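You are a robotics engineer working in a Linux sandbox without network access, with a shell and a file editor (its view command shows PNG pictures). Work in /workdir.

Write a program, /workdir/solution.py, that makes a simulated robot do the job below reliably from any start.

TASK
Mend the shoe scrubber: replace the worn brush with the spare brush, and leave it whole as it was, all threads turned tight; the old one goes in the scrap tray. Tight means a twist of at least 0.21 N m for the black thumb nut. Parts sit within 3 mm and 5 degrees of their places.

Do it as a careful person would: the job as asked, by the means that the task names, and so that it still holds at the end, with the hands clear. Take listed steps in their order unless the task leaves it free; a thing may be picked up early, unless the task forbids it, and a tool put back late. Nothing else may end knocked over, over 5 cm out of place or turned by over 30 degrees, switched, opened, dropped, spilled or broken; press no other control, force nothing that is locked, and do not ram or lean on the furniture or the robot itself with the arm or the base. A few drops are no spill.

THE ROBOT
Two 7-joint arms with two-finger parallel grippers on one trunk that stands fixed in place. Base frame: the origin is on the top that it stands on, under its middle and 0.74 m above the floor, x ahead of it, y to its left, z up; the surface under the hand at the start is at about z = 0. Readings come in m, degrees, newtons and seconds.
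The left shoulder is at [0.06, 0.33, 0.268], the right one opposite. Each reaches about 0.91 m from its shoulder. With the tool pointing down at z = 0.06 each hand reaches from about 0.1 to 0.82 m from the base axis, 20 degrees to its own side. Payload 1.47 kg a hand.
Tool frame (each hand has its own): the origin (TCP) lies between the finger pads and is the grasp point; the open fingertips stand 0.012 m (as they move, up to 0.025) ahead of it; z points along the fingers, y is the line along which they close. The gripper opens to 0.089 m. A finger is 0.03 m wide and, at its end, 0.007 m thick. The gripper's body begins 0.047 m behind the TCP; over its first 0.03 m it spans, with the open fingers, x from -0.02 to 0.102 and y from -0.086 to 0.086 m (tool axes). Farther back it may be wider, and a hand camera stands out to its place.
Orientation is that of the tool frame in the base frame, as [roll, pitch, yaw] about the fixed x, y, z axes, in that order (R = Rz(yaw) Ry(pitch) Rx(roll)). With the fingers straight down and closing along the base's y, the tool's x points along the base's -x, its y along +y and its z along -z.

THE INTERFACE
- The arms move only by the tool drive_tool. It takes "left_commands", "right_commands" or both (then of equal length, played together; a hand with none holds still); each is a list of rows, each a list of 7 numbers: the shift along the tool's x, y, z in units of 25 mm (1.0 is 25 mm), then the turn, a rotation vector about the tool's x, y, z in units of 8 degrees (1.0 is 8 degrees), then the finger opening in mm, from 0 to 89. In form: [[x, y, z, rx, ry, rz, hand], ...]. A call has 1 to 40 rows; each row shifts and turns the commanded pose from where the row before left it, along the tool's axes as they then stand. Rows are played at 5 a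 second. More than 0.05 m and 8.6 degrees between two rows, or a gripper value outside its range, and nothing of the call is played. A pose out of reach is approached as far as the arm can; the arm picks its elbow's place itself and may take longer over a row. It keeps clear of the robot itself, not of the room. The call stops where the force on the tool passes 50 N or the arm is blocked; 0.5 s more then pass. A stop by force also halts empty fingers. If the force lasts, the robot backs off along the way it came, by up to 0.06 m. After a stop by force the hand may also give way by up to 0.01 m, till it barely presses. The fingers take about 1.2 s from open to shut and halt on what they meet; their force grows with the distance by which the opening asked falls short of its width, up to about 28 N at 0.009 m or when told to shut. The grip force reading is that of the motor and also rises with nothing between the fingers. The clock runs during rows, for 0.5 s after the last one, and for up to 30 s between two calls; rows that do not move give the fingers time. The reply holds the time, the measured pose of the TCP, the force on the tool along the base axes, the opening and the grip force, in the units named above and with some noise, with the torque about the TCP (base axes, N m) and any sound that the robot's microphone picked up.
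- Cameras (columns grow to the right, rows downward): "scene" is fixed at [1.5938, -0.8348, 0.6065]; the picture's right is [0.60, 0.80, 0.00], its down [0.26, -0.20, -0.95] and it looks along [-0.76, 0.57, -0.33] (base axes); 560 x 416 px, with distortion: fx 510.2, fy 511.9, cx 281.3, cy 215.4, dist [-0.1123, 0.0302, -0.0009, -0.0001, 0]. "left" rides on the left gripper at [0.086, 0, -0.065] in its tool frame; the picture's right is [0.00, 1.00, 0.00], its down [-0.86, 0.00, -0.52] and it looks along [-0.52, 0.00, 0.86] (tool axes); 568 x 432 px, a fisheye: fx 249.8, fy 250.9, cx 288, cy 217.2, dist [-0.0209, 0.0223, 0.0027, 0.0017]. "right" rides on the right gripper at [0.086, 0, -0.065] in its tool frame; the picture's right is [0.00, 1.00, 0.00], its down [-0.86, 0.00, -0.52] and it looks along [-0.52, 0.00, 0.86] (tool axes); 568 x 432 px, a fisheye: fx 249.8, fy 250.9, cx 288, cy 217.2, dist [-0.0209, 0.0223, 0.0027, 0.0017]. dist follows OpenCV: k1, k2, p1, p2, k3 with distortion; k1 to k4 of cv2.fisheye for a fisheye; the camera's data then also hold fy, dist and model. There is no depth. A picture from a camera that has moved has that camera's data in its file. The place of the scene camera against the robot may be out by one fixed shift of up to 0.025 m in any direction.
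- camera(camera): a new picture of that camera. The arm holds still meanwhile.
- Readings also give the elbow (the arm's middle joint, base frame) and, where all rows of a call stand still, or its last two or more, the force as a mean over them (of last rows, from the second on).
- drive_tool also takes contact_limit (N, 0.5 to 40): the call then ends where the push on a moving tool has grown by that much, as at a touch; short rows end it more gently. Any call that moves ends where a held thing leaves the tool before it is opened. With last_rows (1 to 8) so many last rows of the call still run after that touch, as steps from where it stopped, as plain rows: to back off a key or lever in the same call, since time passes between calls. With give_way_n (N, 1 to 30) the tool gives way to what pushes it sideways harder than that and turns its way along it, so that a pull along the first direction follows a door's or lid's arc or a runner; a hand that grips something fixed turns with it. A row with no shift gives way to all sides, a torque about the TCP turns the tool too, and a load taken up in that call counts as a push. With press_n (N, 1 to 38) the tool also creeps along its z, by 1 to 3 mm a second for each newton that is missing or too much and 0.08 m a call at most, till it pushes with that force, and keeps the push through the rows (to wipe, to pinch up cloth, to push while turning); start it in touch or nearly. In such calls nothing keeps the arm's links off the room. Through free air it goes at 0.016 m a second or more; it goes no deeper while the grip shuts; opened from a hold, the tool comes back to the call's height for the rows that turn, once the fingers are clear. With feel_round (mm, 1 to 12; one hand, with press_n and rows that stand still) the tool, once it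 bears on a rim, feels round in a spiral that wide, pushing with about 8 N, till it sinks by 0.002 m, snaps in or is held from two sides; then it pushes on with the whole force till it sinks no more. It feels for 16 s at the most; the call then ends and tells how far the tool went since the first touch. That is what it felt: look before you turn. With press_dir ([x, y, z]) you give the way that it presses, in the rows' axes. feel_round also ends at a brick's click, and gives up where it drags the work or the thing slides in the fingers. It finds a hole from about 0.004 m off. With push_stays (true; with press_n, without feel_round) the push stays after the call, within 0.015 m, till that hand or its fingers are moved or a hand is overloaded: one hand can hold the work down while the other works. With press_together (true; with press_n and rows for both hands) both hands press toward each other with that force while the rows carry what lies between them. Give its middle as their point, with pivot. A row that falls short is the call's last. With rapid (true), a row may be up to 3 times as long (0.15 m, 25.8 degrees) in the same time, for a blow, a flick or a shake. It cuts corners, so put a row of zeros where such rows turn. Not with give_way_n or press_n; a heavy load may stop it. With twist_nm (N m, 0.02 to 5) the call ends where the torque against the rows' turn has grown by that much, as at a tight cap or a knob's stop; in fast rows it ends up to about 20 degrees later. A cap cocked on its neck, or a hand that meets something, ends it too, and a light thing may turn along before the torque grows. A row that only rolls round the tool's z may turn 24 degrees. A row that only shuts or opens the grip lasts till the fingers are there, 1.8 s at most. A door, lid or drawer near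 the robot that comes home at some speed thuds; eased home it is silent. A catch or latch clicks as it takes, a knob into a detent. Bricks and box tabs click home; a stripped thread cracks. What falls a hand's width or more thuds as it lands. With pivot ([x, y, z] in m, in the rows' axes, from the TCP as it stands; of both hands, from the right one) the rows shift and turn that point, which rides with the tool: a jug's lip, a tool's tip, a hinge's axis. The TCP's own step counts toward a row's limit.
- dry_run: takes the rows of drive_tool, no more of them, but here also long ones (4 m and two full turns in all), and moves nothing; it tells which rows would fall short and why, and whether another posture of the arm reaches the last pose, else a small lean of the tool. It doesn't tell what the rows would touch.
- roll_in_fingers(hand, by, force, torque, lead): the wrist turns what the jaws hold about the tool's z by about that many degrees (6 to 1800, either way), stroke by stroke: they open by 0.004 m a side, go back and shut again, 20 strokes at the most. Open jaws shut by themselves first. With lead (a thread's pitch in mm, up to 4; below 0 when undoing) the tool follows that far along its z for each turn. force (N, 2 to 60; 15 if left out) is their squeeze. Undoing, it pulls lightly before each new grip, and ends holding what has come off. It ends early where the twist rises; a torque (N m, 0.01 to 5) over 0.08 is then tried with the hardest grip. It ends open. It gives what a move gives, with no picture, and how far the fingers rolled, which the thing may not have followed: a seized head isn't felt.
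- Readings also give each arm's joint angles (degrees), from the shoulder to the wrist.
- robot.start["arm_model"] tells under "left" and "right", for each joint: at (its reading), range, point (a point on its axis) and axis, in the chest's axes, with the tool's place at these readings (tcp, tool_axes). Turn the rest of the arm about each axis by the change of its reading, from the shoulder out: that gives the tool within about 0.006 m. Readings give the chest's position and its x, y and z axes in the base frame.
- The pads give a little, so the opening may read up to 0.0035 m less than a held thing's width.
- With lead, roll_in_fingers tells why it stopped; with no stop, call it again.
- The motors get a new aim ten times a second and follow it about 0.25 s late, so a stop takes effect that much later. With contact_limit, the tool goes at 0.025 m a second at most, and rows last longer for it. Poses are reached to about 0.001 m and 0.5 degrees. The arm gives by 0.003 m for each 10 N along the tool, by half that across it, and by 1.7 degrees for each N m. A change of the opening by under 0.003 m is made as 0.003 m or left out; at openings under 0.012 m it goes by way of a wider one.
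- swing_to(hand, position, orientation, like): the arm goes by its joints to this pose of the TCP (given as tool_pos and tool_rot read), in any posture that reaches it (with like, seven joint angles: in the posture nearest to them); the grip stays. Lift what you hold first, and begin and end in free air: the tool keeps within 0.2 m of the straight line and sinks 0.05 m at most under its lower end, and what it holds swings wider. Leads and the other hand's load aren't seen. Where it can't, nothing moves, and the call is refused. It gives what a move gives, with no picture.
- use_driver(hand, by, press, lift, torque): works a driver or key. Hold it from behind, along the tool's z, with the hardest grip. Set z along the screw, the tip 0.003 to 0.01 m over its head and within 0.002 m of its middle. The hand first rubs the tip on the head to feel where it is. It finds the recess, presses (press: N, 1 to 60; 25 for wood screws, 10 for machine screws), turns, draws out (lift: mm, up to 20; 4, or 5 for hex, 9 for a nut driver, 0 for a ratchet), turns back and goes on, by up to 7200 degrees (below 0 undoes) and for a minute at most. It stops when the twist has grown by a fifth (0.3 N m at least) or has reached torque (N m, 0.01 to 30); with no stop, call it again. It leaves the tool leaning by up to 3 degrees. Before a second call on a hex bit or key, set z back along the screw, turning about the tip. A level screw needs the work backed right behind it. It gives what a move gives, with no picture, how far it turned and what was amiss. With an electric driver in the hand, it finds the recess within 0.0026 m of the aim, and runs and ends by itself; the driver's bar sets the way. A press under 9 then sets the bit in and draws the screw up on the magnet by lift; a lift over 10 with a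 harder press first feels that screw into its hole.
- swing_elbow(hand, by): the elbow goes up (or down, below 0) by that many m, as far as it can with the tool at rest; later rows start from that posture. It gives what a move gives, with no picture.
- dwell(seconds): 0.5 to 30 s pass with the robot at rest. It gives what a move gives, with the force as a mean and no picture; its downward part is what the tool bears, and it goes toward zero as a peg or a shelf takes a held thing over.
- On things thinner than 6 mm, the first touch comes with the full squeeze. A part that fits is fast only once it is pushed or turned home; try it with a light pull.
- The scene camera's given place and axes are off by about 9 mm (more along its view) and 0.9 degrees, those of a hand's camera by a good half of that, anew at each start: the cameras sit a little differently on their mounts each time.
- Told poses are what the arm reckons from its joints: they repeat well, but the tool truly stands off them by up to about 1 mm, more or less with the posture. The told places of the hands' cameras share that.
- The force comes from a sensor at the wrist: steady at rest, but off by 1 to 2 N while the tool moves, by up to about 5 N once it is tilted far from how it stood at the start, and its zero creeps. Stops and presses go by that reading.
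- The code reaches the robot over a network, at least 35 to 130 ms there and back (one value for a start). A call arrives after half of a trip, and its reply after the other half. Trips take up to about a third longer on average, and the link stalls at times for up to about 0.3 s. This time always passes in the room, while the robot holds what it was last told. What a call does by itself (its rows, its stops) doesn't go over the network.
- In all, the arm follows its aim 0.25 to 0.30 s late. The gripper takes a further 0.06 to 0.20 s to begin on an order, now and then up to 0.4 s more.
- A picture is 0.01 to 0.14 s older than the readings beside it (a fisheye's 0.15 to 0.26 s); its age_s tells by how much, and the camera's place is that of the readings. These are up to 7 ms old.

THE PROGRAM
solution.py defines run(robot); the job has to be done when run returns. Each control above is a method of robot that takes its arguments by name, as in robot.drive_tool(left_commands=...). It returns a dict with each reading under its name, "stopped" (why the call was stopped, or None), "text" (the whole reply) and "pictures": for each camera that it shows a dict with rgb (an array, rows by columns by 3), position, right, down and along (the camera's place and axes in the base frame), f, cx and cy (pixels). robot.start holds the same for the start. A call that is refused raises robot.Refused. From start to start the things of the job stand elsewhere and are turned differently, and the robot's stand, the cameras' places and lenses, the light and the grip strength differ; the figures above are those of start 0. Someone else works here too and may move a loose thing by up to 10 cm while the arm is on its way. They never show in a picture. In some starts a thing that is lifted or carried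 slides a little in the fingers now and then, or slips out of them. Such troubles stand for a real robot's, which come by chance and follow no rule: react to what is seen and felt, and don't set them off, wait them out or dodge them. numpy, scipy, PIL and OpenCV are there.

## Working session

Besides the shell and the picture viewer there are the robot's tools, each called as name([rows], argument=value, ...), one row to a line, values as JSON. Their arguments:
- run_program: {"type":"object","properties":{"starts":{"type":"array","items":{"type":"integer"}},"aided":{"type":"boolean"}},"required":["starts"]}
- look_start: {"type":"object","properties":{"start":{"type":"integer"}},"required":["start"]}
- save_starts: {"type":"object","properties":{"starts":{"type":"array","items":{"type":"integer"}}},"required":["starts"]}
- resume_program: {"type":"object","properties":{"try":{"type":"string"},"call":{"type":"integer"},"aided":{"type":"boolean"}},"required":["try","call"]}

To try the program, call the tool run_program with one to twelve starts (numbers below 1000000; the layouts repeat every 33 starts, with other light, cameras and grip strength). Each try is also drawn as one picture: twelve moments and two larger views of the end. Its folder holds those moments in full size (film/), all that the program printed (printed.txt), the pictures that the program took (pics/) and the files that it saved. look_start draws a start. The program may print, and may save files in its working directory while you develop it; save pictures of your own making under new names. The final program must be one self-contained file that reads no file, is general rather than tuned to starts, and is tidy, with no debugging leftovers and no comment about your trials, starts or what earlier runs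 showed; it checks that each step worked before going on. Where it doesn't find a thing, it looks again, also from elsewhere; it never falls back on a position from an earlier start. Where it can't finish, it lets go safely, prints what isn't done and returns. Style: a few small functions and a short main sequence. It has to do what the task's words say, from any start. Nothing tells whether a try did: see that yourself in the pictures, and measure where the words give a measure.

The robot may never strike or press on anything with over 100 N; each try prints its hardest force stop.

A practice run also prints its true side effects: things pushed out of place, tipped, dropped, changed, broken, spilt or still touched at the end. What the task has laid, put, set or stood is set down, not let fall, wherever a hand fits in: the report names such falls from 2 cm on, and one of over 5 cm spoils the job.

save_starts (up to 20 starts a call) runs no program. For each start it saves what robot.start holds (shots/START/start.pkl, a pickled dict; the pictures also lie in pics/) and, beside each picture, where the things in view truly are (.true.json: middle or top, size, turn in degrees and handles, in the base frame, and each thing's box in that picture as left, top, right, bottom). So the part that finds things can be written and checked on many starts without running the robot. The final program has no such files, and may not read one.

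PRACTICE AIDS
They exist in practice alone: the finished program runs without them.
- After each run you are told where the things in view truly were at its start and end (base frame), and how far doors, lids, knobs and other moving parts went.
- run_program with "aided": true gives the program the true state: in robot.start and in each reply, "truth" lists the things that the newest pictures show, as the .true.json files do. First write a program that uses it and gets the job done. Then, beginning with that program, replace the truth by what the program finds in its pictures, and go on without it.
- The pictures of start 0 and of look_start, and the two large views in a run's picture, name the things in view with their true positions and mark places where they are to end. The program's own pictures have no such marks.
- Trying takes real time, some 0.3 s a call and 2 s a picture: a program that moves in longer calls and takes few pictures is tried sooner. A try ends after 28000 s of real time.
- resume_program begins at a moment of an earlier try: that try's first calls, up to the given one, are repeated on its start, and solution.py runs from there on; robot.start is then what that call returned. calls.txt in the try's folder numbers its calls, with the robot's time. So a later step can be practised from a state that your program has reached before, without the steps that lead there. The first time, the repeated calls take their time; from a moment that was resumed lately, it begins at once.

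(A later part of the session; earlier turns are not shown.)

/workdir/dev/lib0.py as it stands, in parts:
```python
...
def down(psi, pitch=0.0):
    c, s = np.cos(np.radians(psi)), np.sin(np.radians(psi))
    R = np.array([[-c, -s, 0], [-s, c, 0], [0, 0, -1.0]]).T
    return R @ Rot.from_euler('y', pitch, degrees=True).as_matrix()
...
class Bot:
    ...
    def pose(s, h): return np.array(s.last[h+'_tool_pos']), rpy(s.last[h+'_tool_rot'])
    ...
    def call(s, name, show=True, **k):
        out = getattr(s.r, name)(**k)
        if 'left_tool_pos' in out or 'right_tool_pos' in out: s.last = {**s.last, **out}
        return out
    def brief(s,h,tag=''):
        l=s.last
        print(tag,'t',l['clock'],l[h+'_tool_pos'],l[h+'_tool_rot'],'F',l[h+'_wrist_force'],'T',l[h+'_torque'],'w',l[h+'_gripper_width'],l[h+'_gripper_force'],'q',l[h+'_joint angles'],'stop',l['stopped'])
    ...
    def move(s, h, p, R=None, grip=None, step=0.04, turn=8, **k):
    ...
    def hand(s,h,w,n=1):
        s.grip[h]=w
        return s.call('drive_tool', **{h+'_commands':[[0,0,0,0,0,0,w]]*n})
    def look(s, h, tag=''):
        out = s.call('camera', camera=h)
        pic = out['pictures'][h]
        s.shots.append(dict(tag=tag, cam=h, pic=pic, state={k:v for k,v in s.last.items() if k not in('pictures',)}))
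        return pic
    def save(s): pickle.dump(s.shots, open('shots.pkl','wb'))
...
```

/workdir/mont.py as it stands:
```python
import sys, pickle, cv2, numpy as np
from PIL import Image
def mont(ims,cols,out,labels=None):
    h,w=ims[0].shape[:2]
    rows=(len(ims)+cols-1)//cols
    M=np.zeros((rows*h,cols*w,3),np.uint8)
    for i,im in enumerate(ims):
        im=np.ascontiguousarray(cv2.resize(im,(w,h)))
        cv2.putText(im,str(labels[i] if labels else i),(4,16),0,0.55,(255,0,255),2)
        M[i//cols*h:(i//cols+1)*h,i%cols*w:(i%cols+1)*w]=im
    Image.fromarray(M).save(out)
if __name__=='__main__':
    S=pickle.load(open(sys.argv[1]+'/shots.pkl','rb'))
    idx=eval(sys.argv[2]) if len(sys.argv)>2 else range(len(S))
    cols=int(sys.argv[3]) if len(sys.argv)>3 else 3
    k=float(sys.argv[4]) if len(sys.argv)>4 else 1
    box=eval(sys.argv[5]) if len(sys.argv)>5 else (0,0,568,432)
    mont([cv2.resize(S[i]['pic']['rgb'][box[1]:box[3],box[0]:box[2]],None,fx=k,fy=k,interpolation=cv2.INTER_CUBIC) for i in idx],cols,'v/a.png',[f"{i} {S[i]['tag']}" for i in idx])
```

View /workdir/v/a.png

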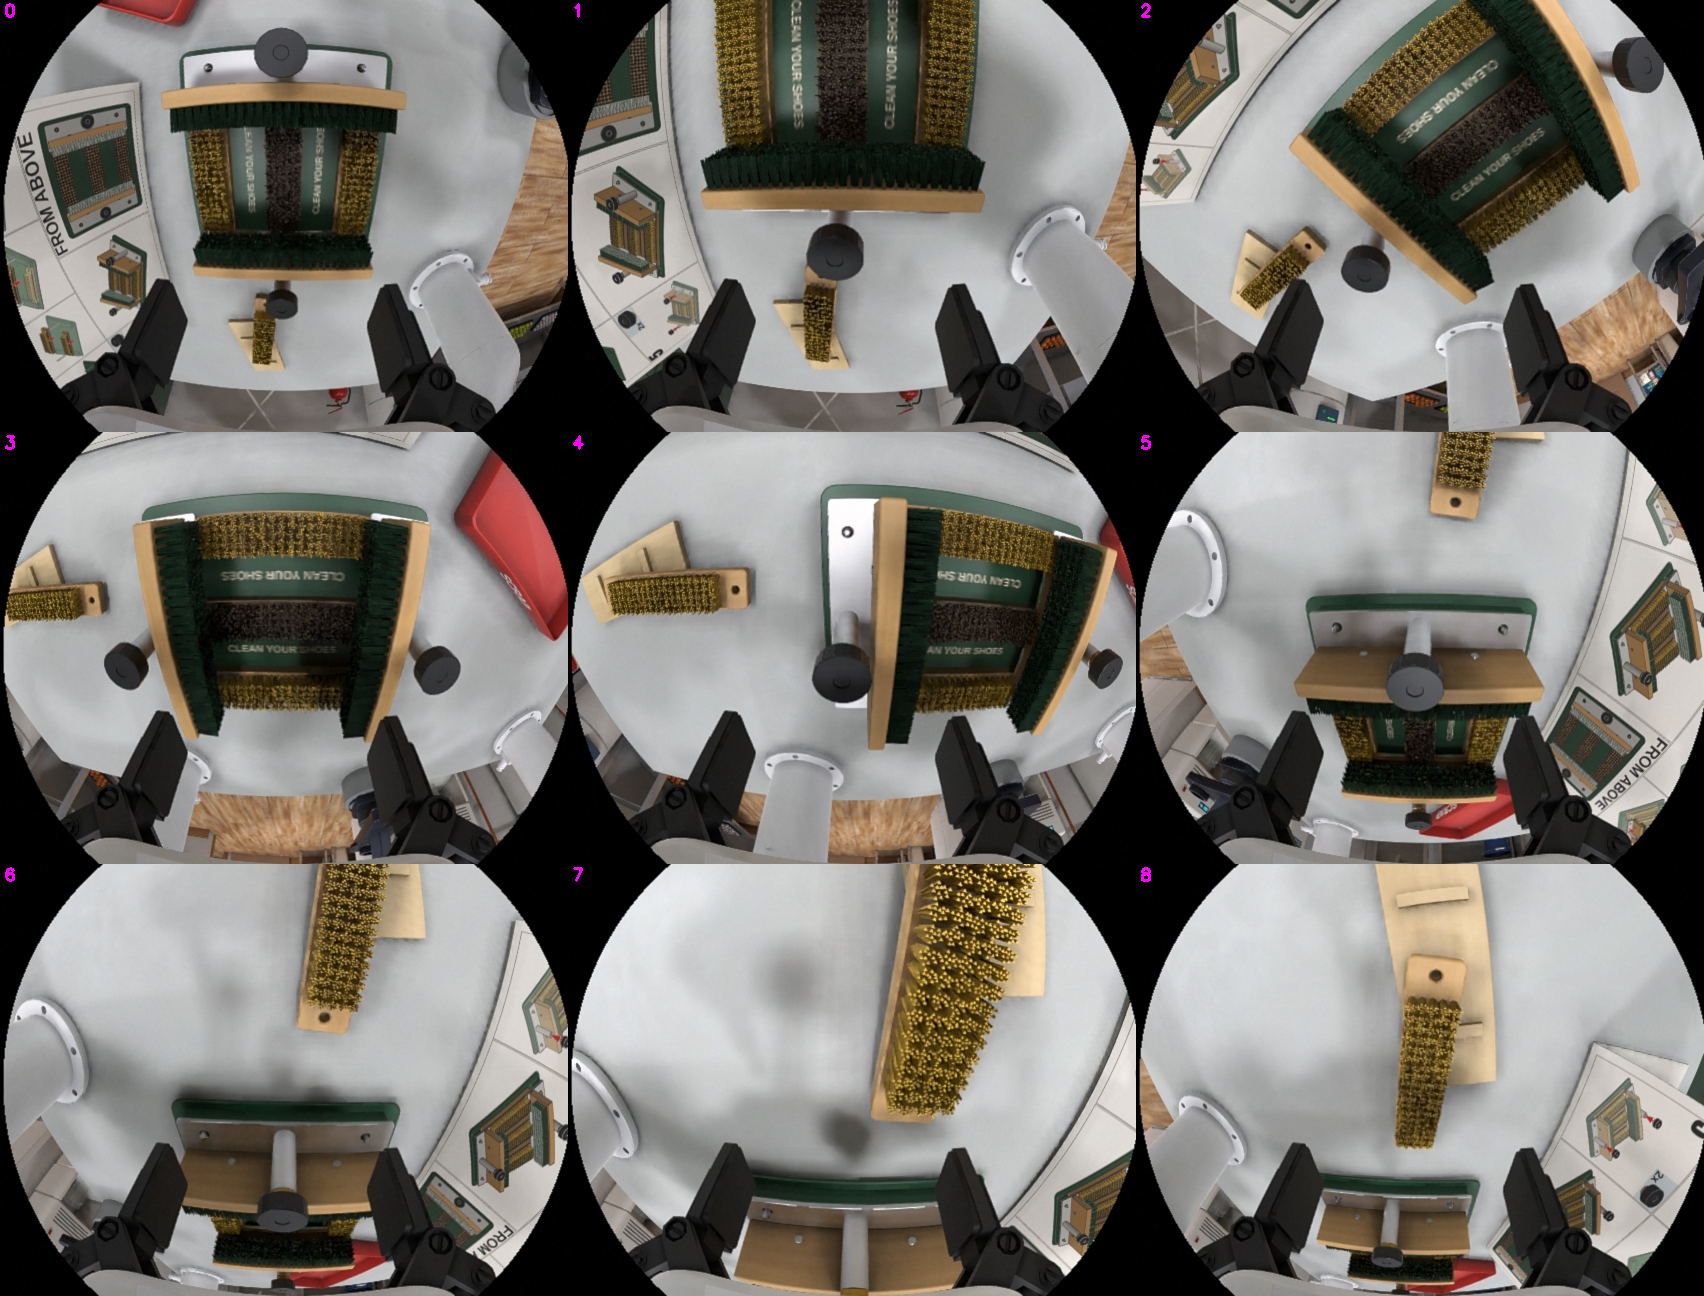

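```bash
cd /workdir; python3 - <<'E'
import pickle, cv2
from mont import mont
S=pickle.load(open('runs/003_start1/shots.pkl','rb'))
def c(i,x,y,w=260,h=170,k=3): return cv2.resize(S[i]['pic']['rgb'][y:y+h,x:x+w],None,fx=k,fy=k,interpolation=cv2.INTER_CUBIC)
mont([c(5,155,150),c(6,155,220),c(7,155,262),c(4,180,40),c(0,150,10),c(8,155,262)],2,'v/a.png')
E
```

```text
(no output)
```

View /workdir/v/a.png

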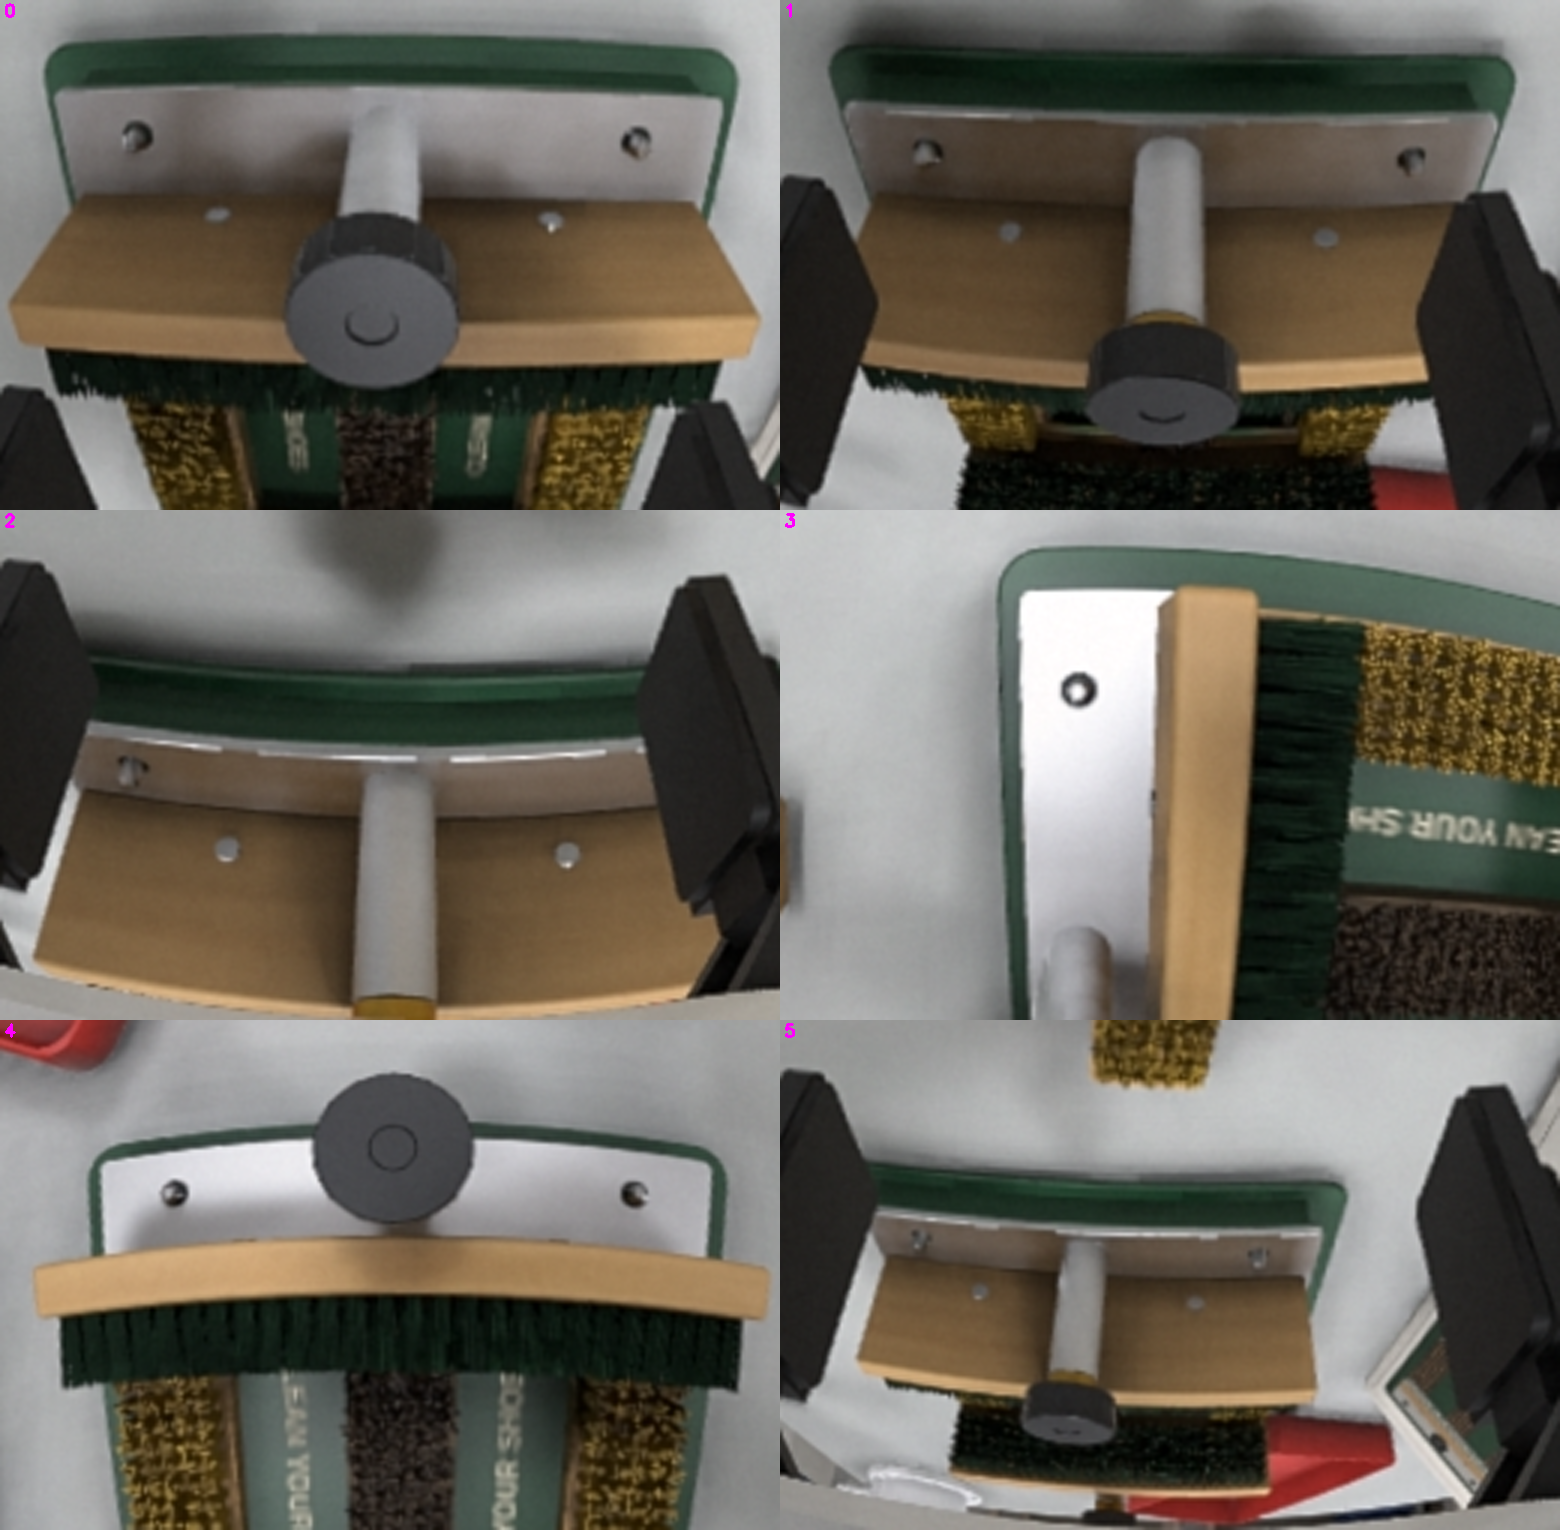

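```bash
cd /workdir/dev; cat > p2.py <<'E'
def tr(o,name): return [(t['centre'],t['yaw'],t['tilt']) for t in o.get('truth',[]) if t['name']==name]
def short(o):
    return ' | '.join(l for l in o['text'].split('\n') if not l.startswith(('left_','right_','chest','clock')))
def run(robot):
    b=Bot(robot)
    o=b.move('right',[0.3,-0.4,0.3])
    h='left'
    b.move(h,[0.3187,0.2418,0.16],down(-93-90),grip=55); b.look(h)
    b.move(h,[0.3187,0.2418,0.111],down(-93-90),step=0.01,contact_limit=5); b.brief(h); b.look(h)
    o=b.hand(h,20); b.brief(h); b.look(h)
    for i in range(6):
        o=b.call('roll_in_fingers',hand=h,by=-360,lead=-1.25,force=30); b.brief(h); print(short(o)); b.look(h); print(tr(b.last,'black thumb nut'),tr(b.last,'shoe scrubber base'))
        if b.last['left_gripper_force']>5: break
    b.save()
E
cat lib0.py p2.py > ../solution.py
```

```text
(no output)
```

run_program(starts=[1], aided=true)

```text
start 1: the program ran to its end; ended at 210 s after 19 calls; force stops 0; side effects: none; picture: runs/004_start1/film.png
truly, at the start (base frame, m): shoe scrubber base middle [0.313, 0.134, 0.048], turned -93.0 degrees; spare brush middle [0.363, 0.414, 0.028], turned 81.0 degrees; yellow sole brush middle [0.239, 0.138, 0.023], turned -93.0 degrees; yellow sole brush middle [0.387, 0.13, 0.023], turned -93.0 degrees; green side brush middle [0.318, 0.223, 0.052], turned 87.0 degrees; green side brush middle [0.308, 0.045, 0.052], turned -93.0 degrees; black thumb nut middle [0.319, 0.242, 0.093], turned -93.0 degrees; black thumb nut middle [0.307, 0.026, 0.093], turned -93.0 degrees; worn brush middle [0.313, 0.134, 0.023], turned -93.0 degrees; scrap top [0.398, -0.16, 0.004], turned -121.0 degrees; shoe scrubber leaflet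 middle [0.59, 0.214, 0.133], turned -98.0 degrees; scrap tray middle [0.398, -0.16, 0.018], turned -121.0 degrees; brush rest middle [0.381, 0.495, 0.008], turned -84.0 degrees
truly, at the end (base frame, m): shoe scrubber base middle [0.313, 0.134, 0.048], turned -93.0 degrees; spare brush middle [0.363, 0.414, 0.028], turned 81.0 degrees; yellow sole brush middle [0.239, 0.138, 0.023], turned -93.0 degrees; yellow sole brush middle [0.387, 0.13, 0.023], turned -93.0 degrees; green side brush middle [0.318, 0.223, 0.052], turned 87.0 degrees; green side brush middle [0.308, 0.045, 0.052], turned -93.0 degrees; black thumb nut middle [0.319, 0.242, 0.101], turned -91.0 degrees; black thumb nut middle [0.307, 0.026, 0.093], turned -93.0 degrees; worn brush middle [0.313, 0.134, 0.023], turned -93.0 degrees; scrap top [0.398, -0.16, 0.004], turned -121.0 degrees; shoe scrubber leaflet middle [0.59, 0.214, 0.133], turned -98.0 degrees; brush rest middle [0.381, 0.495, 0.008], turned -84.0 degrees; scrap tray middle [0.398, -0.16, 0.018], turned -121.0 degrees
 t 10.9 [0.3182, 0.2415, 0.1109] [-179.7, -0.1, -3.1] F [0.1, -0.1, -0.1] T [0.02, 0.0, 0.0] w 0.0547 0.1 q [17.6, -29.2, 1.7, 165.1, 0.8, 44.2, 15.4] stop None
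 t 12.6 [0.3183, 0.242, 0.1113] [-179.7, -0.1, -3.1] F [0.1, 3.0, 0.6] T [0.01, -0.01, 0.03] w 0.032 28.3 q [17.5, -29.3, 1.7, 165.1, 0.7, 44.3, 15.4] stop None
 t 37.4 [0.3191, 0.2421, 0.1121] [-179.9, -0.3, 177.4] F [0.1, -0.2, 0.1] T [0.04, 0.01, 0.0] w 0.0476 0.1 q [-18.2, -36.0, 40.2, 163.2, 29.8, 50.3, 173.4] stop None
fingers rolled: -360.0 | strokes: 3
[([0.319, 0.242, 0.095], -93.0, 0), ([0.307, 0.026, 0.093], -93.0, 0)] [([0.313, 0.134, 0.048], -93.0, 0)]
 t 71.8 [0.3184, 0.2426, 0.114] [-179.6, -0.1, 177.8] F [-0.1, 0.0, -0.3] T [-0.01, -0.01, 0.0] w 0.0476 0.0 q [-19.6, -37.6, 41.5, 163.3, 31.8, 51.3, 172.2] stop None
fingers rolled: -360.0 | strokes: 3
[([0.319, 0.242, 0.096], -92.0, 0), ([0.307, 0.026, 0.093], -93.0, 0)] [([0.313, 0.134, 0.048], -93.0, 0)]
 t 106.3 [0.3187, 0.2421, 0.1154] [-179.7, 0.4, 177.6] F [0.2, -0.2, -0.3] T [0.03, 0.04, 0.01] w 0.0476 0.1 q [-20.4, -38.7, 42.7, 163.3, 32.9, 51.7, 171.2] stop None
fingers rolled: -360.0 | strokes: 3
[([0.319, 0.242, 0.097], -92.0, 0), ([0.307, 0.026, 0.093], -93.0, 0)] [([0.313, 0.134, 0.048], -93.0, 0)]
 t 140.8 [0.3189, 0.2421, 0.1162] [179.8, 0.4, 177.9] F [-0.2, -0.4, -0.2] T [0.06, -0.04, 0.01] w 0.0476 0.1 q [-21.4, -39.4, 43.9, 163.0, 33.4, 52.3, 171.4] stop None
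fingers rolled: -360.0 | strokes: 3
[([0.319, 0.242, 0.098], -92.0, 0), ([0.307, 0.026, 0.093], -93.0, 0)] [([0.313, 0.134, 0.048], -93.0, 0)]
 t 175.3 [0.3193, 0.2421, 0.117] [179.9, -0.1, 178.2] F [-0.2, -0.3, -0.1] T [0.04, -0.03, 0.0] w 0.0476 0.1 q [-22.1, -39.3, 44.2, 162.5, 33.4, 53.1, 171.4] stop None
fingers rolled: -360.0 | strokes: 3
[([0.319, 0.242, 0.1], -92.0, 0), ([0.307, 0.026, 0.093], -93.0, 0)] [([0.313, 0.134, 0.048], -93.0, 0)]
 t 209.9 [0.319, 0.2421, 0.1186] [-179.8, 0.0, 178.2] F [-0.2, -0.1, -0.4] T [0.01, -0.02, -0.01] w 0.0476 0.0 q [-22.0, -39.7, 43.7, 162.6, 33.6, 53.3, 171.0] stop None
fingers rolled: -360.0 | strokes: 3
[([0.319, 0.242, 0.101], -91.0, 0), ([0.307, 0.026, 0.093], -93.0, 0)] [([0.313, 0.134, 0.048], -93.0, 0)]
```

```bash
cd /workdir; cat runs/004_start1/calls.txt | cut -c1-200 | tail -8; cd dev; cat > util.py <<'E'
def tr(o,name): return [(t['centre'],t['yaw'],t['tilt']) for t in o.get('truth',[]) if t['name']==name]
def short(o):
    return ' | '.join(l for l in o['text'].split('\n') if not l.startswith(('left_','right_','chest','clock')))
E
cat > p3.py <<'E'
def run(robot):
    b=Bot(robot)
    h='left'
    for i in range(8):
        t=time.time()
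        o=b.call('roll_in_fingers',hand=h,by=-360,lead=-1.25,force=30); b.brief(h); print(short(o),time.time()-t); b.look(h); print(tr(b.last,'black thumb nut'),tr(b.last,'shoe scrubber base'))
        if b.last['left_gripper_force']>5: break
    b.grip[h]=20
    p,R=b.pose(h)
    b.move(h,p+[0,0,0.03],step=0.003,contact_limit=5); b.brief(h); b.look(h)
    b.save()
E
cat lib0.py util.py p3.py > ../solution.py
```

```text
12 106.3 s roll_in_fingers
13 106.4 s camera
14 140.8 s roll_in_fingers
15 140.9 s camera
16 175.3 s roll_in_fingers
17 175.4 s camera
18 209.9 s roll_in_fingers
19 210.0 s camera
```

resume_program(try="004_start1", call=19, aided=true)

```text
start 1: the program ran to its end; ended at 231 s after 4 calls; force stops 0; side effects: ss nut left is still touched; picture: runs/005_start1/film.png
truly, at the start (base frame, m): shoe scrubber base middle [0.313, 0.134, 0.048], turned -93.0 degrees; spare brush middle [0.363, 0.414, 0.028], turned 81.0 degrees; yellow sole brush middle [0.239, 0.138, 0.023], turned -93.0 degrees; yellow sole brush middle [0.387, 0.13, 0.023], turned -93.0 degrees; green side brush middle [0.318, 0.223, 0.052], turned 87.0 degrees; green side brush middle [0.308, 0.045, 0.052], turned -93.0 degrees; black thumb nut middle [0.319, 0.242, 0.093], turned -93.0 degrees; black thumb nut middle [0.307, 0.026, 0.093], turned -93.0 degrees; worn brush middle [0.313, 0.134, 0.023], turned -93.0 degrees; scrap top [0.398, -0.16, 0.004], turned -121.0 degrees; shoe scrubber leaflet middle [0.59, 0.214, 0.133], turned -98.0 degrees; scrap tray middle [0.398, -0.16, 0.018], turned -121.0 degrees; brush rest middle [0.381, 0.495, 0.008], turned -84.0 degrees
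truly, at the end (base frame, m): shoe scrubber base middle [0.313, 0.134, 0.048], turned -93.0 degrees; spare brush middle [0.363, 0.414, 0.028], turned 81.0 degrees; yellow sole brush middle [0.239, 0.138, 0.023], turned -93.0 degrees; yellow sole brush middle [0.387, 0.13, 0.023], turned -93.0 degrees; green side brush middle [0.318, 0.223, 0.052], turned 87.0 degrees; green side brush middle [0.308, 0.045, 0.052], turned -93.0 degrees; black thumb nut middle [0.319, 0.242, 0.136], turned 89.0 degrees; black thumb nut middle [0.307, 0.026, 0.093], turned -93.0 degrees; worn brush middle [0.313, 0.134, 0.023], turned -93.0 degrees; scrap top [0.398, -0.16, 0.004], turned -121.0 degrees; shoe scrubber leaflet middle [0.59, 0.214, 0.133], turned -98.0 degrees; brush rest middle [0.381, 0.495, 0.008], turned -84.0 degrees; scrap tray middle [0.398, -0.16, 0.018], turned -121.0 degrees
 t 228.2 [0.319, 0.2425, 0.1238] [180.0, 0.0, 178.2] F [0.1, -0.1, -0.5] T [0.01, 0.01, 0.0] w 0.032 27.7 q [-24.4, -42.1, 45.7, 161.9, 35.4, 55.9, 169.3] stop it has come off its thread and is still held
fingers rolled: -180.0 | strokes: 2 | stopped: it has come off its thread and is still held 49.51868724822998
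[([0.319, 0.242, 0.106], 89.0, 0), ([0.307, 0.026, 0.093], -93.0, 0)] [([0.313, 0.134, 0.048], -93.0, 0)]
 t 230.8 [0.3194, 0.2421, 0.154] [180.0, 0.1, 178.2] F [-0.3, 0.0, -0.3] T [0.01, -0.03, -0.02] w 0.032 27.8 q [-26.1, -47.1, 43.8, 158.8, 34.4, 63.6, 168.2] stop None
```

```bash
cd /workdir; cat runs/005_start1/calls.txt | cut -c1-200 | tail -5; cd dev; cat > p4.py <<'E'
def run(robot):
    b=Bot(robot)
    h='left'; b.grip[h]=20
    t=time.time(); b.call('dwell',seconds=0.5); print('first',time.time()-t)
    t=time.time(); b.call('dwell',seconds=10); print('dwell10',time.time()-t)
    b.move(h,[0.2,0.4,0.16],down(-93)); b.brief(h)
    b.move(h,[0.2,0.4,0.04],down(-93)); b.look(h,'held')
    b.move(h,[0.2,0.4,0.02],step=0.002,contact_limit=3); b.brief(h)
    b.hand(h,55); b.look(h,'set'); print(tr(b.last,'black thumb nut'))
    b.move(h,[0.2,0.4,0.16]); b.look(h,'set')
    b.move(h,[0.3187,0.2418,0.16],down(-93),grip=89); b.look(h,'stud')
    b.move(h,[0.3187,0.30,0.12],down(-93)); b.look(h,'stud')
    b.move(h,[0.3187,0.30,0.16],down(-93))
    # second nut, own strokes
    P=np.array([0.3073,0.0262,0.111])
    az=np.degrees(np.arctan2(P[1]-0.33,P[0]-0.06))
    b.move(h,P+[0,0,0.05],down(az+180-135),grip=46); b.look(h)
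    b.move(h,P,down(az+180-135),step=0.01,contact_limit=5); b.brief(h)
    for i in range(9):
        t=time.time()
        b.hand(h,20); b.brief(h,'grip')
        o=b.call('drive_tool',left_commands=[[0,0,0,0,0,-22.5/8,20]]*12); b.brief(h,'turned')
        p,R=b.pose(h)
        if i>=7:
            b.move(h,p+[0,0,0.003],step=0.002); b.brief(h,'pull')
            if abs(b.last[h+'_wrist_force'][2])<2.5: break
            b.move(h,p,step=0.002)
        b.hand(h,44)
        P[2]+=0.00125*0.75
        o=b.call('drive_tool',left_commands=[[0,0,0,0,0,22.5/8,44]]*12); b.brief(h,'back')
        b.move(h,P,down(az+180-135)); b.brief(h,'back')
        print(time.time()-t)
    b.look(h); print(tr(b.last,'black thumb nut'),tr(b.last,'shoe scrubber base'))
    b.save()
E
cat lib0.py util.py p4.py > ../solution.py
```

```text
19 210.0 s camera
20 228.2 s roll_in_fingers
21 228.2 s camera
22 230.8 s drive_tool
23 230.9 s camera
```

resume_program(try="005_start1", call=23, aided=true)

```text
start 1: the program ran to its end; ended at 349 s after 64 calls; force stops 0; side effects: ss nut right is still touched; picture: runs/006_start1/film.png
truly, at the start (base frame, m): shoe scrubber base middle [0.313, 0.134, 0.048], turned -93.0 degrees; spare brush middle [0.363, 0.414, 0.028], turned 81.0 degrees; yellow sole brush middle [0.239, 0.138, 0.023], turned -93.0 degrees; yellow sole brush middle [0.387, 0.13, 0.023], turned -93.0 degrees; green side brush middle [0.318, 0.223, 0.052], turned 87.0 degrees; green side brush middle [0.308, 0.045, 0.052], turned -93.0 degrees; black thumb nut middle [0.319, 0.242, 0.093], turned -93.0 degrees; black thumb nut middle [0.307, 0.026, 0.093], turned -93.0 degrees; worn brush middle [0.313, 0.134, 0.023], turned -93.0 degrees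; scrap top [0.398, -0.16, 0.004], turned -121.0 degrees; shoe scrubber leaflet middle [0.59, 0.214, 0.133], turned -98.0 degrees; scrap tray middle [0.398, -0.16, 0.018], turned -121.0 degrees; brush rest middle [0.381, 0.495, 0.008], turned -84.0 degrees
truly, at the end (base frame, m): shoe scrubber base middle [0.313, 0.134, 0.048], turned -93.0 degrees; spare brush middle [0.363, 0.414, 0.028], turned 81.0 degrees; yellow sole brush middle [0.239, 0.138, 0.023], turned -93.0 degrees; yellow sole brush middle [0.387, 0.13, 0.023], turned -93.0 degrees; green side brush middle [0.318, 0.223, 0.052], turned 87.0 degrees; green side brush middle [0.308, 0.045, 0.052], turned -93.0 degrees; black thumb nut middle [0.21, 0.385, 0.013], turned 31.0 degrees; black thumb nut middle [0.307, 0.027, 0.104], turned 179.0 degrees; worn brush middle [0.313, 0.134, 0.023], turned -93.0 degrees; scrap top [0.398, -0.16, 0.004], turned -121.0 degrees; scrap tray middle [0.398, -0.16, 0.018], turned -121.0 degrees; shoe scrubber leaflet middle [0.59, 0.214, 0.133], turned -98.0 degrees
4, 0.0] w 0.0435 0.1 q [144.2, -73.7, -78.5, 136.0, -70.7, 86.2, -84.9] stop None
back t 323.0 [0.3071, 0.0271, 0.1168] [179.8, 0.3, 174.3] F [-0.3, -0.4, 0.1] T [0.07, -0.05, 0.01] w 0.0435 0.0 q [144.0, -73.5, -78.3, 136.1, -70.5, 86.3, -84.6] stop None
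24.8523907661438
grip t 324.4 [0.3075, 0.0263, 0.1166] [180.0, -0.1, 174.3] F [0.4, 0.3, 0.3] T [0.08, 0.02, 0.0] w 0.0316 27.1 q [144.0, -73.7, -78.4, 135.8, -70.3, 86.2, -84.8] stop None
turned t 327.4 [0.307, 0.0259, 0.1175] [180.0, 0.3, 84.6] F [-1.5, -1.4, 2.0] T [0.01, 0.05, 0.02] w 0.0316 28.0 q [130.2, -24.1, -78.5, 140.9, -31.9, 48.6, 159.6] stop None
back t 331.6 [0.307, 0.0266, 0.1165] [-179.9, 0.0, 174.1] F [0.0, 0.0, 0.3] T [0.0, 0.0, 0.0] w 0.0435 0.0 q [144.0, -74.2, -78.2, 136.1, -70.7, 86.5, -84.8] stop None
back t 332.4 [0.3074, 0.0257, 0.1174] [-180.0, 0.1, 174.5] F [0.0, -0.2, 0.2] T [0.03, 0.0, 0.0] w 0.0435 0.1 q [144.2, -74.0, -78.2, 135.9, -70.6, 86.5, -84.4] stop None
21.776692152023315
grip t 333.6 [0.3077, 0.0262, 0.1174] [179.7, 0.0, 174.5] F [0.9, 1.1, 0.5] T [0.14, -0.03, 0.0] w 0.0316 27.7 q [144.3, -73.8, -78.2, 135.6, -70.4, 86.8, -84.5] stop None
turned t 336.6 [0.307, 0.0256, 0.1182] [-179.9, 0.0, 84.4] F [-2.9, 1.3, 4.1] T [-0.04, -0.09, -0.03] w 0.0316 27.9 q [130.9, -24.6, -79.0, 140.5, -32.4, 49.4, 159.9] stop None
pull t 337.6 [0.307, 0.0256, 0.1182] [-179.9, 0.0, 84.7] F [-1.0, -3.8, -4.7] T [0.02, -0.02, 0.0] w 0.0316 27.7 q [130.7, -24.4, -78.8, 140.6, -32.2, 49.3, 160.0] stop None
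back t 342.8 [0.3073, 0.0262, 0.1205] [179.9, 0.1, 173.9] F [0.0, -0.5, 0.1] T [0.08, 0.01, 0.01] w 0.0435 0.0 q [144.4, -74.6, -77.5, 135.7, -70.6, 87.6, -84.7] stop None
back t 343.6 [0.3076, 0.0263, 0.1183] [-180.0, -0.2, 174.7] F [0.1, 0.0, 0.2] T [-0.01, 0.02, 0.01] w 0.0435 0.0 q [144.2, -74.7, -77.9, 135.7, -70.6, 87.2, -84.2] stop None
29.610255241394043
grip t 345.0 [0.3076, 0.0264, 0.1185] [-180.0, -0.2, 174.7] F [-0.2, 0.5, 0.4] T [0.08, -0.02, 0.01] w 0.0316 27.9 q [144.2, -74.7, -77.9, 135.6, -70.5, 87.3, -84.2] stop None
turned t 348.0 [0.3076, 0.0262, 0.1185] [-179.8, -0.1, 84.7] F [-1.6, -1.5, -0.1] T [0.02, 0.04, 0.0] w 0.0316 27.8 q [130.6, -24.2, -78.8, 140.5, -31.8, 49.4, 159.7] stop None
pull t 348.9 [0.3073, 0.0263, 0.1217] [-179.9, -0.2, 84.5] F [-0.2, -0.3, -0.5] T [0.03, -0.02, 0.0] w 0.0316 27.7 q [129.9, -24.4, -77.8, 140.3, -31.9, 50.1, 159.6] stop None
[([0.21, 0.385, 0.013], 31.0, 47), ([0.307, 0.027, 0.104], 179.0, 0)] [([0.313, 0.134, 0.048], -93.0, 0)]
```

```bash
cd /workdir; head -24 runs/006_start1/printed.txt | cut -c1-220; python3 mont.py runs/006_start1 "range(6)"
```

```text
first 2.353644847869873
dwell10 22.474528312683105
 t 245.5 [0.1992, 0.4004, 0.159] [-179.7, -0.1, 86.8] F [-0.2, -0.7, -0.1] T [0.11, -0.03, 0.0] w 0.032 27.8 q [-19.5, -75.7, -6.9, 175.8, -7.0, 80.1, 66.8] stop None
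 t 249.2 [0.2048, 0.4013, 0.0643] [-179.4, 0.4, 87.1] F [0.0, -0.2, -0.6] T [0.03, 0.0, 0.0] w 0.032 28.4 q [21.0, -114.9, -78.5, 180.8, -77.5, 115.2, 109.2] stop None
[([0.21, 0.385, 0.013], 31.0, 47), ([0.307, 0.026, 0.093], -93.0, 0)]
 t 265.6 [0.3065, 0.0262, 0.111] [-179.6, 0.2, 174.2] F [-0.2, -0.2, 0.1] T [0.03, -0.02, 0.01] w 0.0456 0.0 q [145.4, -81.6, -77.3, 136.3, -75.3, 92.2, -82.9] stop None
grip t 266.9 [0.3066, 0.0265, 0.1111] [-179.6, 0.2, 174.2] F [0.2, 1.2, 0.3] T [0.01, 0.07, 0.02] w 0.032 27.9 q [145.4, -81.6, -77.3, 136.3, -75.3, 92.2, -82.9] stop None
turned t 269.9 [0.307, 0.0267, 0.1117] [-179.9, 0.1, 84.5] F [-2.6, 3.8, 5.4] T [0.18, -0.19, -0.04] w 0.032 27.7 q [136.5, -38.6, -83.0, 139.4, -47.4, 56.9, 170.7] stop None
back t 274.5 [0.3066, 0.0261, 0.1111] [-179.7, 0.4, 173.9] F [-0.3, -0.3, -0.4] T [0.05, -0.04, 0.01] w 0.0435 0.0 q [144.8, -78.5, -78.0, 136.4, -73.9, 89.5, -83.7] stop None
back t 275.3 [0.3078, 0.0264, 0.1112] [-179.9, -0.3, 174.6] F [-0.1, -0.2, -0.1] T [0.03, -0.01, -0.01] w 0.0435 0.0 q [145.0, -78.4, -78.2, 135.7, -73.3, 89.7, -83.5] stop None
30.270333528518677
grip t 276.5 [0.3079, 0.0263, 0.1123] [-180.0, -0.3, 174.6] F [-0.3, 0.3, 0.6] T [0.05, 0.02, 0.0] w 0.032 27.7 q [145.0, -78.4, -78.0, 135.7, -73.1, 89.8, -83.5] stop None
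turned t 279.5 [0.3071, 0.0257, 0.1129] [-179.7, 0.1, 84.9] F [-2.3, 0.9, 4.1] T [0.1, -0.26, -0.01] w 0.032 28.1 q [134.8, -31.3, -82.4, 140.0, -40.0, 52.3, 165.8] stop None
back t 283.8 [0.3075, 0.0259, 0.1115] [180.0, -0.5, 174.3] F [-0.3, -0.4, 0.1] T [0.06, -0.04, 0.0] w 0.0435 0.0 q [144.6, -76.0, -78.7, 135.8, -71.8, 87.6, -84.4] stop None
back t 284.6 [0.3072, 0.027, 0.1127] [-179.9, 0.3, 174.5] F [0.1, -0.3, -0.7] T [0.06, 0.0, 0.0] w 0.0435 0.1 q [144.1, -75.7, -78.4, 136.4, -72.1, 87.3, -84.0] stop None
26.793577194213867
grip t 285.9 [0.3072, 0.0264, 0.1129] [-179.8, 0.3, 174.5] F [-0.1, -1.8, 0.3] T [-0.05, -0.02, 0.01] w 0.0316 27.7 q [144.1, -75.7, -78.4, 136.4, -72.2, 87.3, -83.9] stop None
turned t 288.9 [0.3069, 0.026, 0.1137] [180.0, -0.1, 84.3] F [-2.9, 0.1, 3.4] T [0.03, 0.28, 0.0] w 0.0316 27.6 q [132.6, -26.3, -80.8, 140.7, -35.1, 49.6, 161.8] stop None
back t 293.5 [0.3076, 0.0261, 0.113] [-179.8, 0.2, 173.9] F [0.1, -0.3, 0.2] T [0.05, 0.02, -0.01] w 0.0435 0.1 q [144.1, -74.8, -78.6, 136.3, -71.6, 86.5, -84.7] stop None
back t 294.3 [0.3075, 0.0264, 0.114] [179.7, 0.0, 174.7] F [0.2, -0.2, -0.1] T [0.04, 0.03, -0.01] w 0.0435 0.1 q [144.4, -74.4, -78.6, 135.8, -71.0, 86.9, -84.1] stop None
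27.247121334075928
grip t 295.5 [0.3076, 0.0265, 0.1141] [179.7, 0.0, 174.7] F [0.0, 0.3, 0.4] T [0.04, -0.01, 0.0] w 0.032 27.8 q [144.5, -74.4, -78.6, 135.8, -71.0, 86.9, -84.0] stop None
turned t 298.6 [0.3071, 0.026, 0.1149] [-180.0, 0.1, 84.9] F [-1.7, -2.5, 1.4] T [-0.04, 0.23, -0.02] w 0.032 27.9 q [131.6, -25.1, -79.8, 140.9, -33.6, 49.0, 161.2] stop None
back t 303.2 [0.3074, 0.0262, 0.114] [179.8, -0.1, 174.5] F [0.3, -0.7, 0.4] T [0.06, 0.0, 0.0] w 0.0435 0.1 q [144.4, -74.2, -78.7, 135.8, -70.9, 86.6, -84.4] stop None
```

View /workdir/v/a.png

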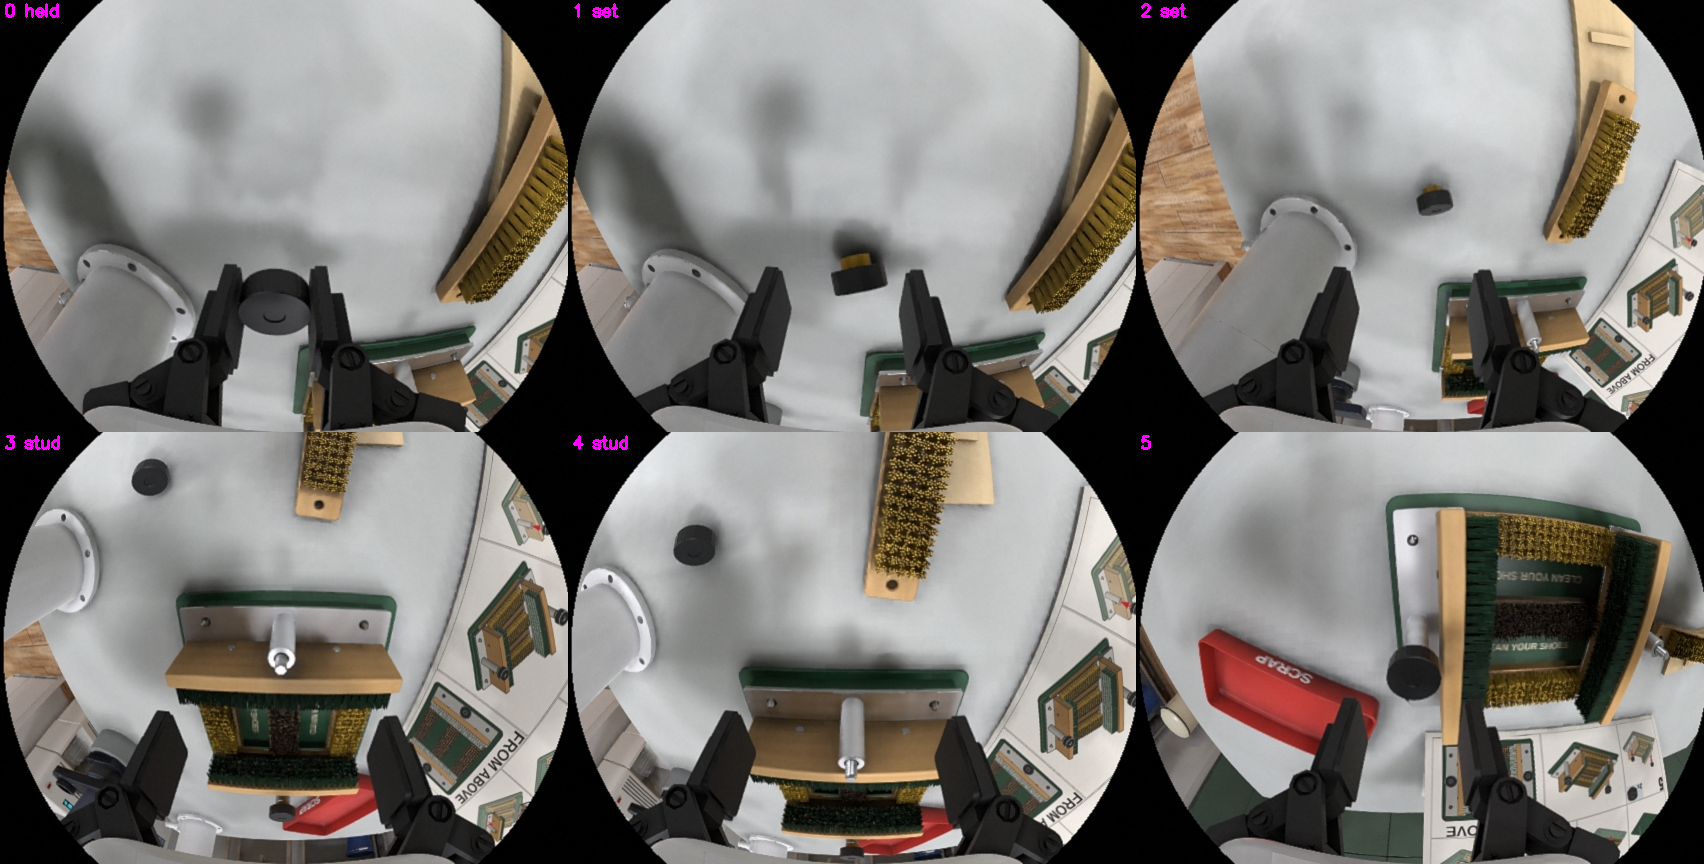

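```bash
cd /workdir/dev; cat > p5.py <<'E'
def run(robot):
    b=Bot(robot); T=time.time()
    h='left'; b.grip[h]=20
    p,R=b.pose(h); b.move(h,p+[0,0,0.07])
    o=b.call('swing_to',hand=h,position=[0.25,-0.07,0.18],orientation=[180,0,-45],like=[60,0,0,120,0,60,0]); b.brief(h); print(short(o),time.time()-T)
    b.move(h,[0.25,-0.07,0.036]); b.look(h,'held')
    b.move(h,[0.25,-0.07,0.02],step=0.002,contact_limit=3); b.brief(h)
    b.hand(h,55); b.look(h,'set'); print(tr(b.last,'black thumb nut'))
    b.move(h,[0.25,-0.07,0.2]);
    b.move(h,[0.25,0.65,0.3],down(-135)) if 0 else b.call('swing_to',hand=h,position=[0.2,0.68,0.3],orientation=[180,0,70],like=[-68,0,0,120,0,60,0])
    b.brief(h); print(time.time()-T)
    h='right'
    c=np.array([0.313,0.134,0]); u=np.array([np.cos(np.radians(-93)),np.sin(np.radians(-93)),0])
    for sgn,park in((1,[0.35,-0.55]),(-1,[0.35,-0.42])):
        P=c+sgn*0.086*u
        if sgn==1: b.call('swing_to',hand=h,position=list(P+[0,0,0.2]),orientation=[180,0,-3],like=[55,0,0,100,0,70,50]); b.brief(h)
        else: b.move(h,P+[0,0,0.2],down(177))
        b.move(h,P+[0,0,0.13],down(177),grip=80); b.look(h,'above')
        b.move(h,P+[0,0,0.075],down(177),step=0.005,contact_limit=5); b.brief(h)
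        b.hand(h,30); b.brief(h,'grip'); b.look(h,'grip'); print(tr(b.last,'green side brush'))
        b.move(h,P+[0,0,0.095],down(177),step=0.005,contact_limit=10); b.brief(h,'lift'); b.look(h,'lift')
        b.move(h,P+[0,0,0.17],down(177),step=0.01); b.brief(h,'lift'); b.call('dwell',seconds=0.5); b.brief(h); b.look(h,'up'); print(tr(b.last,'green side brush'))
        b.move(h,[*park,0.17],down(177)); b.move(h,[*park,0.062],down(177)); b.move(h,[*park,0.045],step=0.002,contact_limit=4); b.brief(h,'down')
        b.hand(h,80); b.look(h,'set'); print(tr(b.last,'green side brush'))
        b.move(h,[*park,0.2]); b.look(h,'set');  print(time.time()-T,b.last['clock'])
    for psi,d,z in ((177,0,0.2),(-93,-0.02,0.2),(-93,0,0.1),(-93,-0.1,0.12),(-150,0,0.12)):
        b.move(h,c+d*u+[0,0,z],down(psi),grip=89); b.look(h,'bare')
    b.move(h,c+0.015*u+[0,0,0.1],down(-93),grip=56)
    b.move(h,c+0.015*u+[0,0,0.034],down(-93),step=0.005,contact_limit=4); b.brief(h)
    b.hand(h,20); b.brief(h); b.look(h,'worn')
    b.move(h,c+0.015*u+[0,0,0.06],step=0.005,contact_limit=10); b.brief(h); b.look(h,'worn');
    b.move(h,c+0.015*u+[0,0,0.17]); b.brief(h); b.look(h,'worn'); print(tr(b.last,'worn brush'))
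    b.move(h,[0.398,-0.16,0.17],down(-121)); b.move(h,[0.398,-0.16,0.045],down(-121)); b.move(h,[0.398,-0.16,0.02],step=0.002,contact_limit=3); b.brief(h)
    b.hand(h,56); b.move(h,[0.398,-0.16,0.2]); b.look(h,'tray')
    for psi,d,z in ((-93,-0.02,0.2),(-93,0,0.1),(-93,-0.1,0.12),(-150,0,0.12)):
        b.move(h,c+d*u+[0,0,z],down(psi),grip=89); b.look(h,'bare')
    print(time.time()-T,b.last['clock'])
    b.save()
E
cat lib0.py util.py p5.py > ../solution.py
```

```text
(no output)
```

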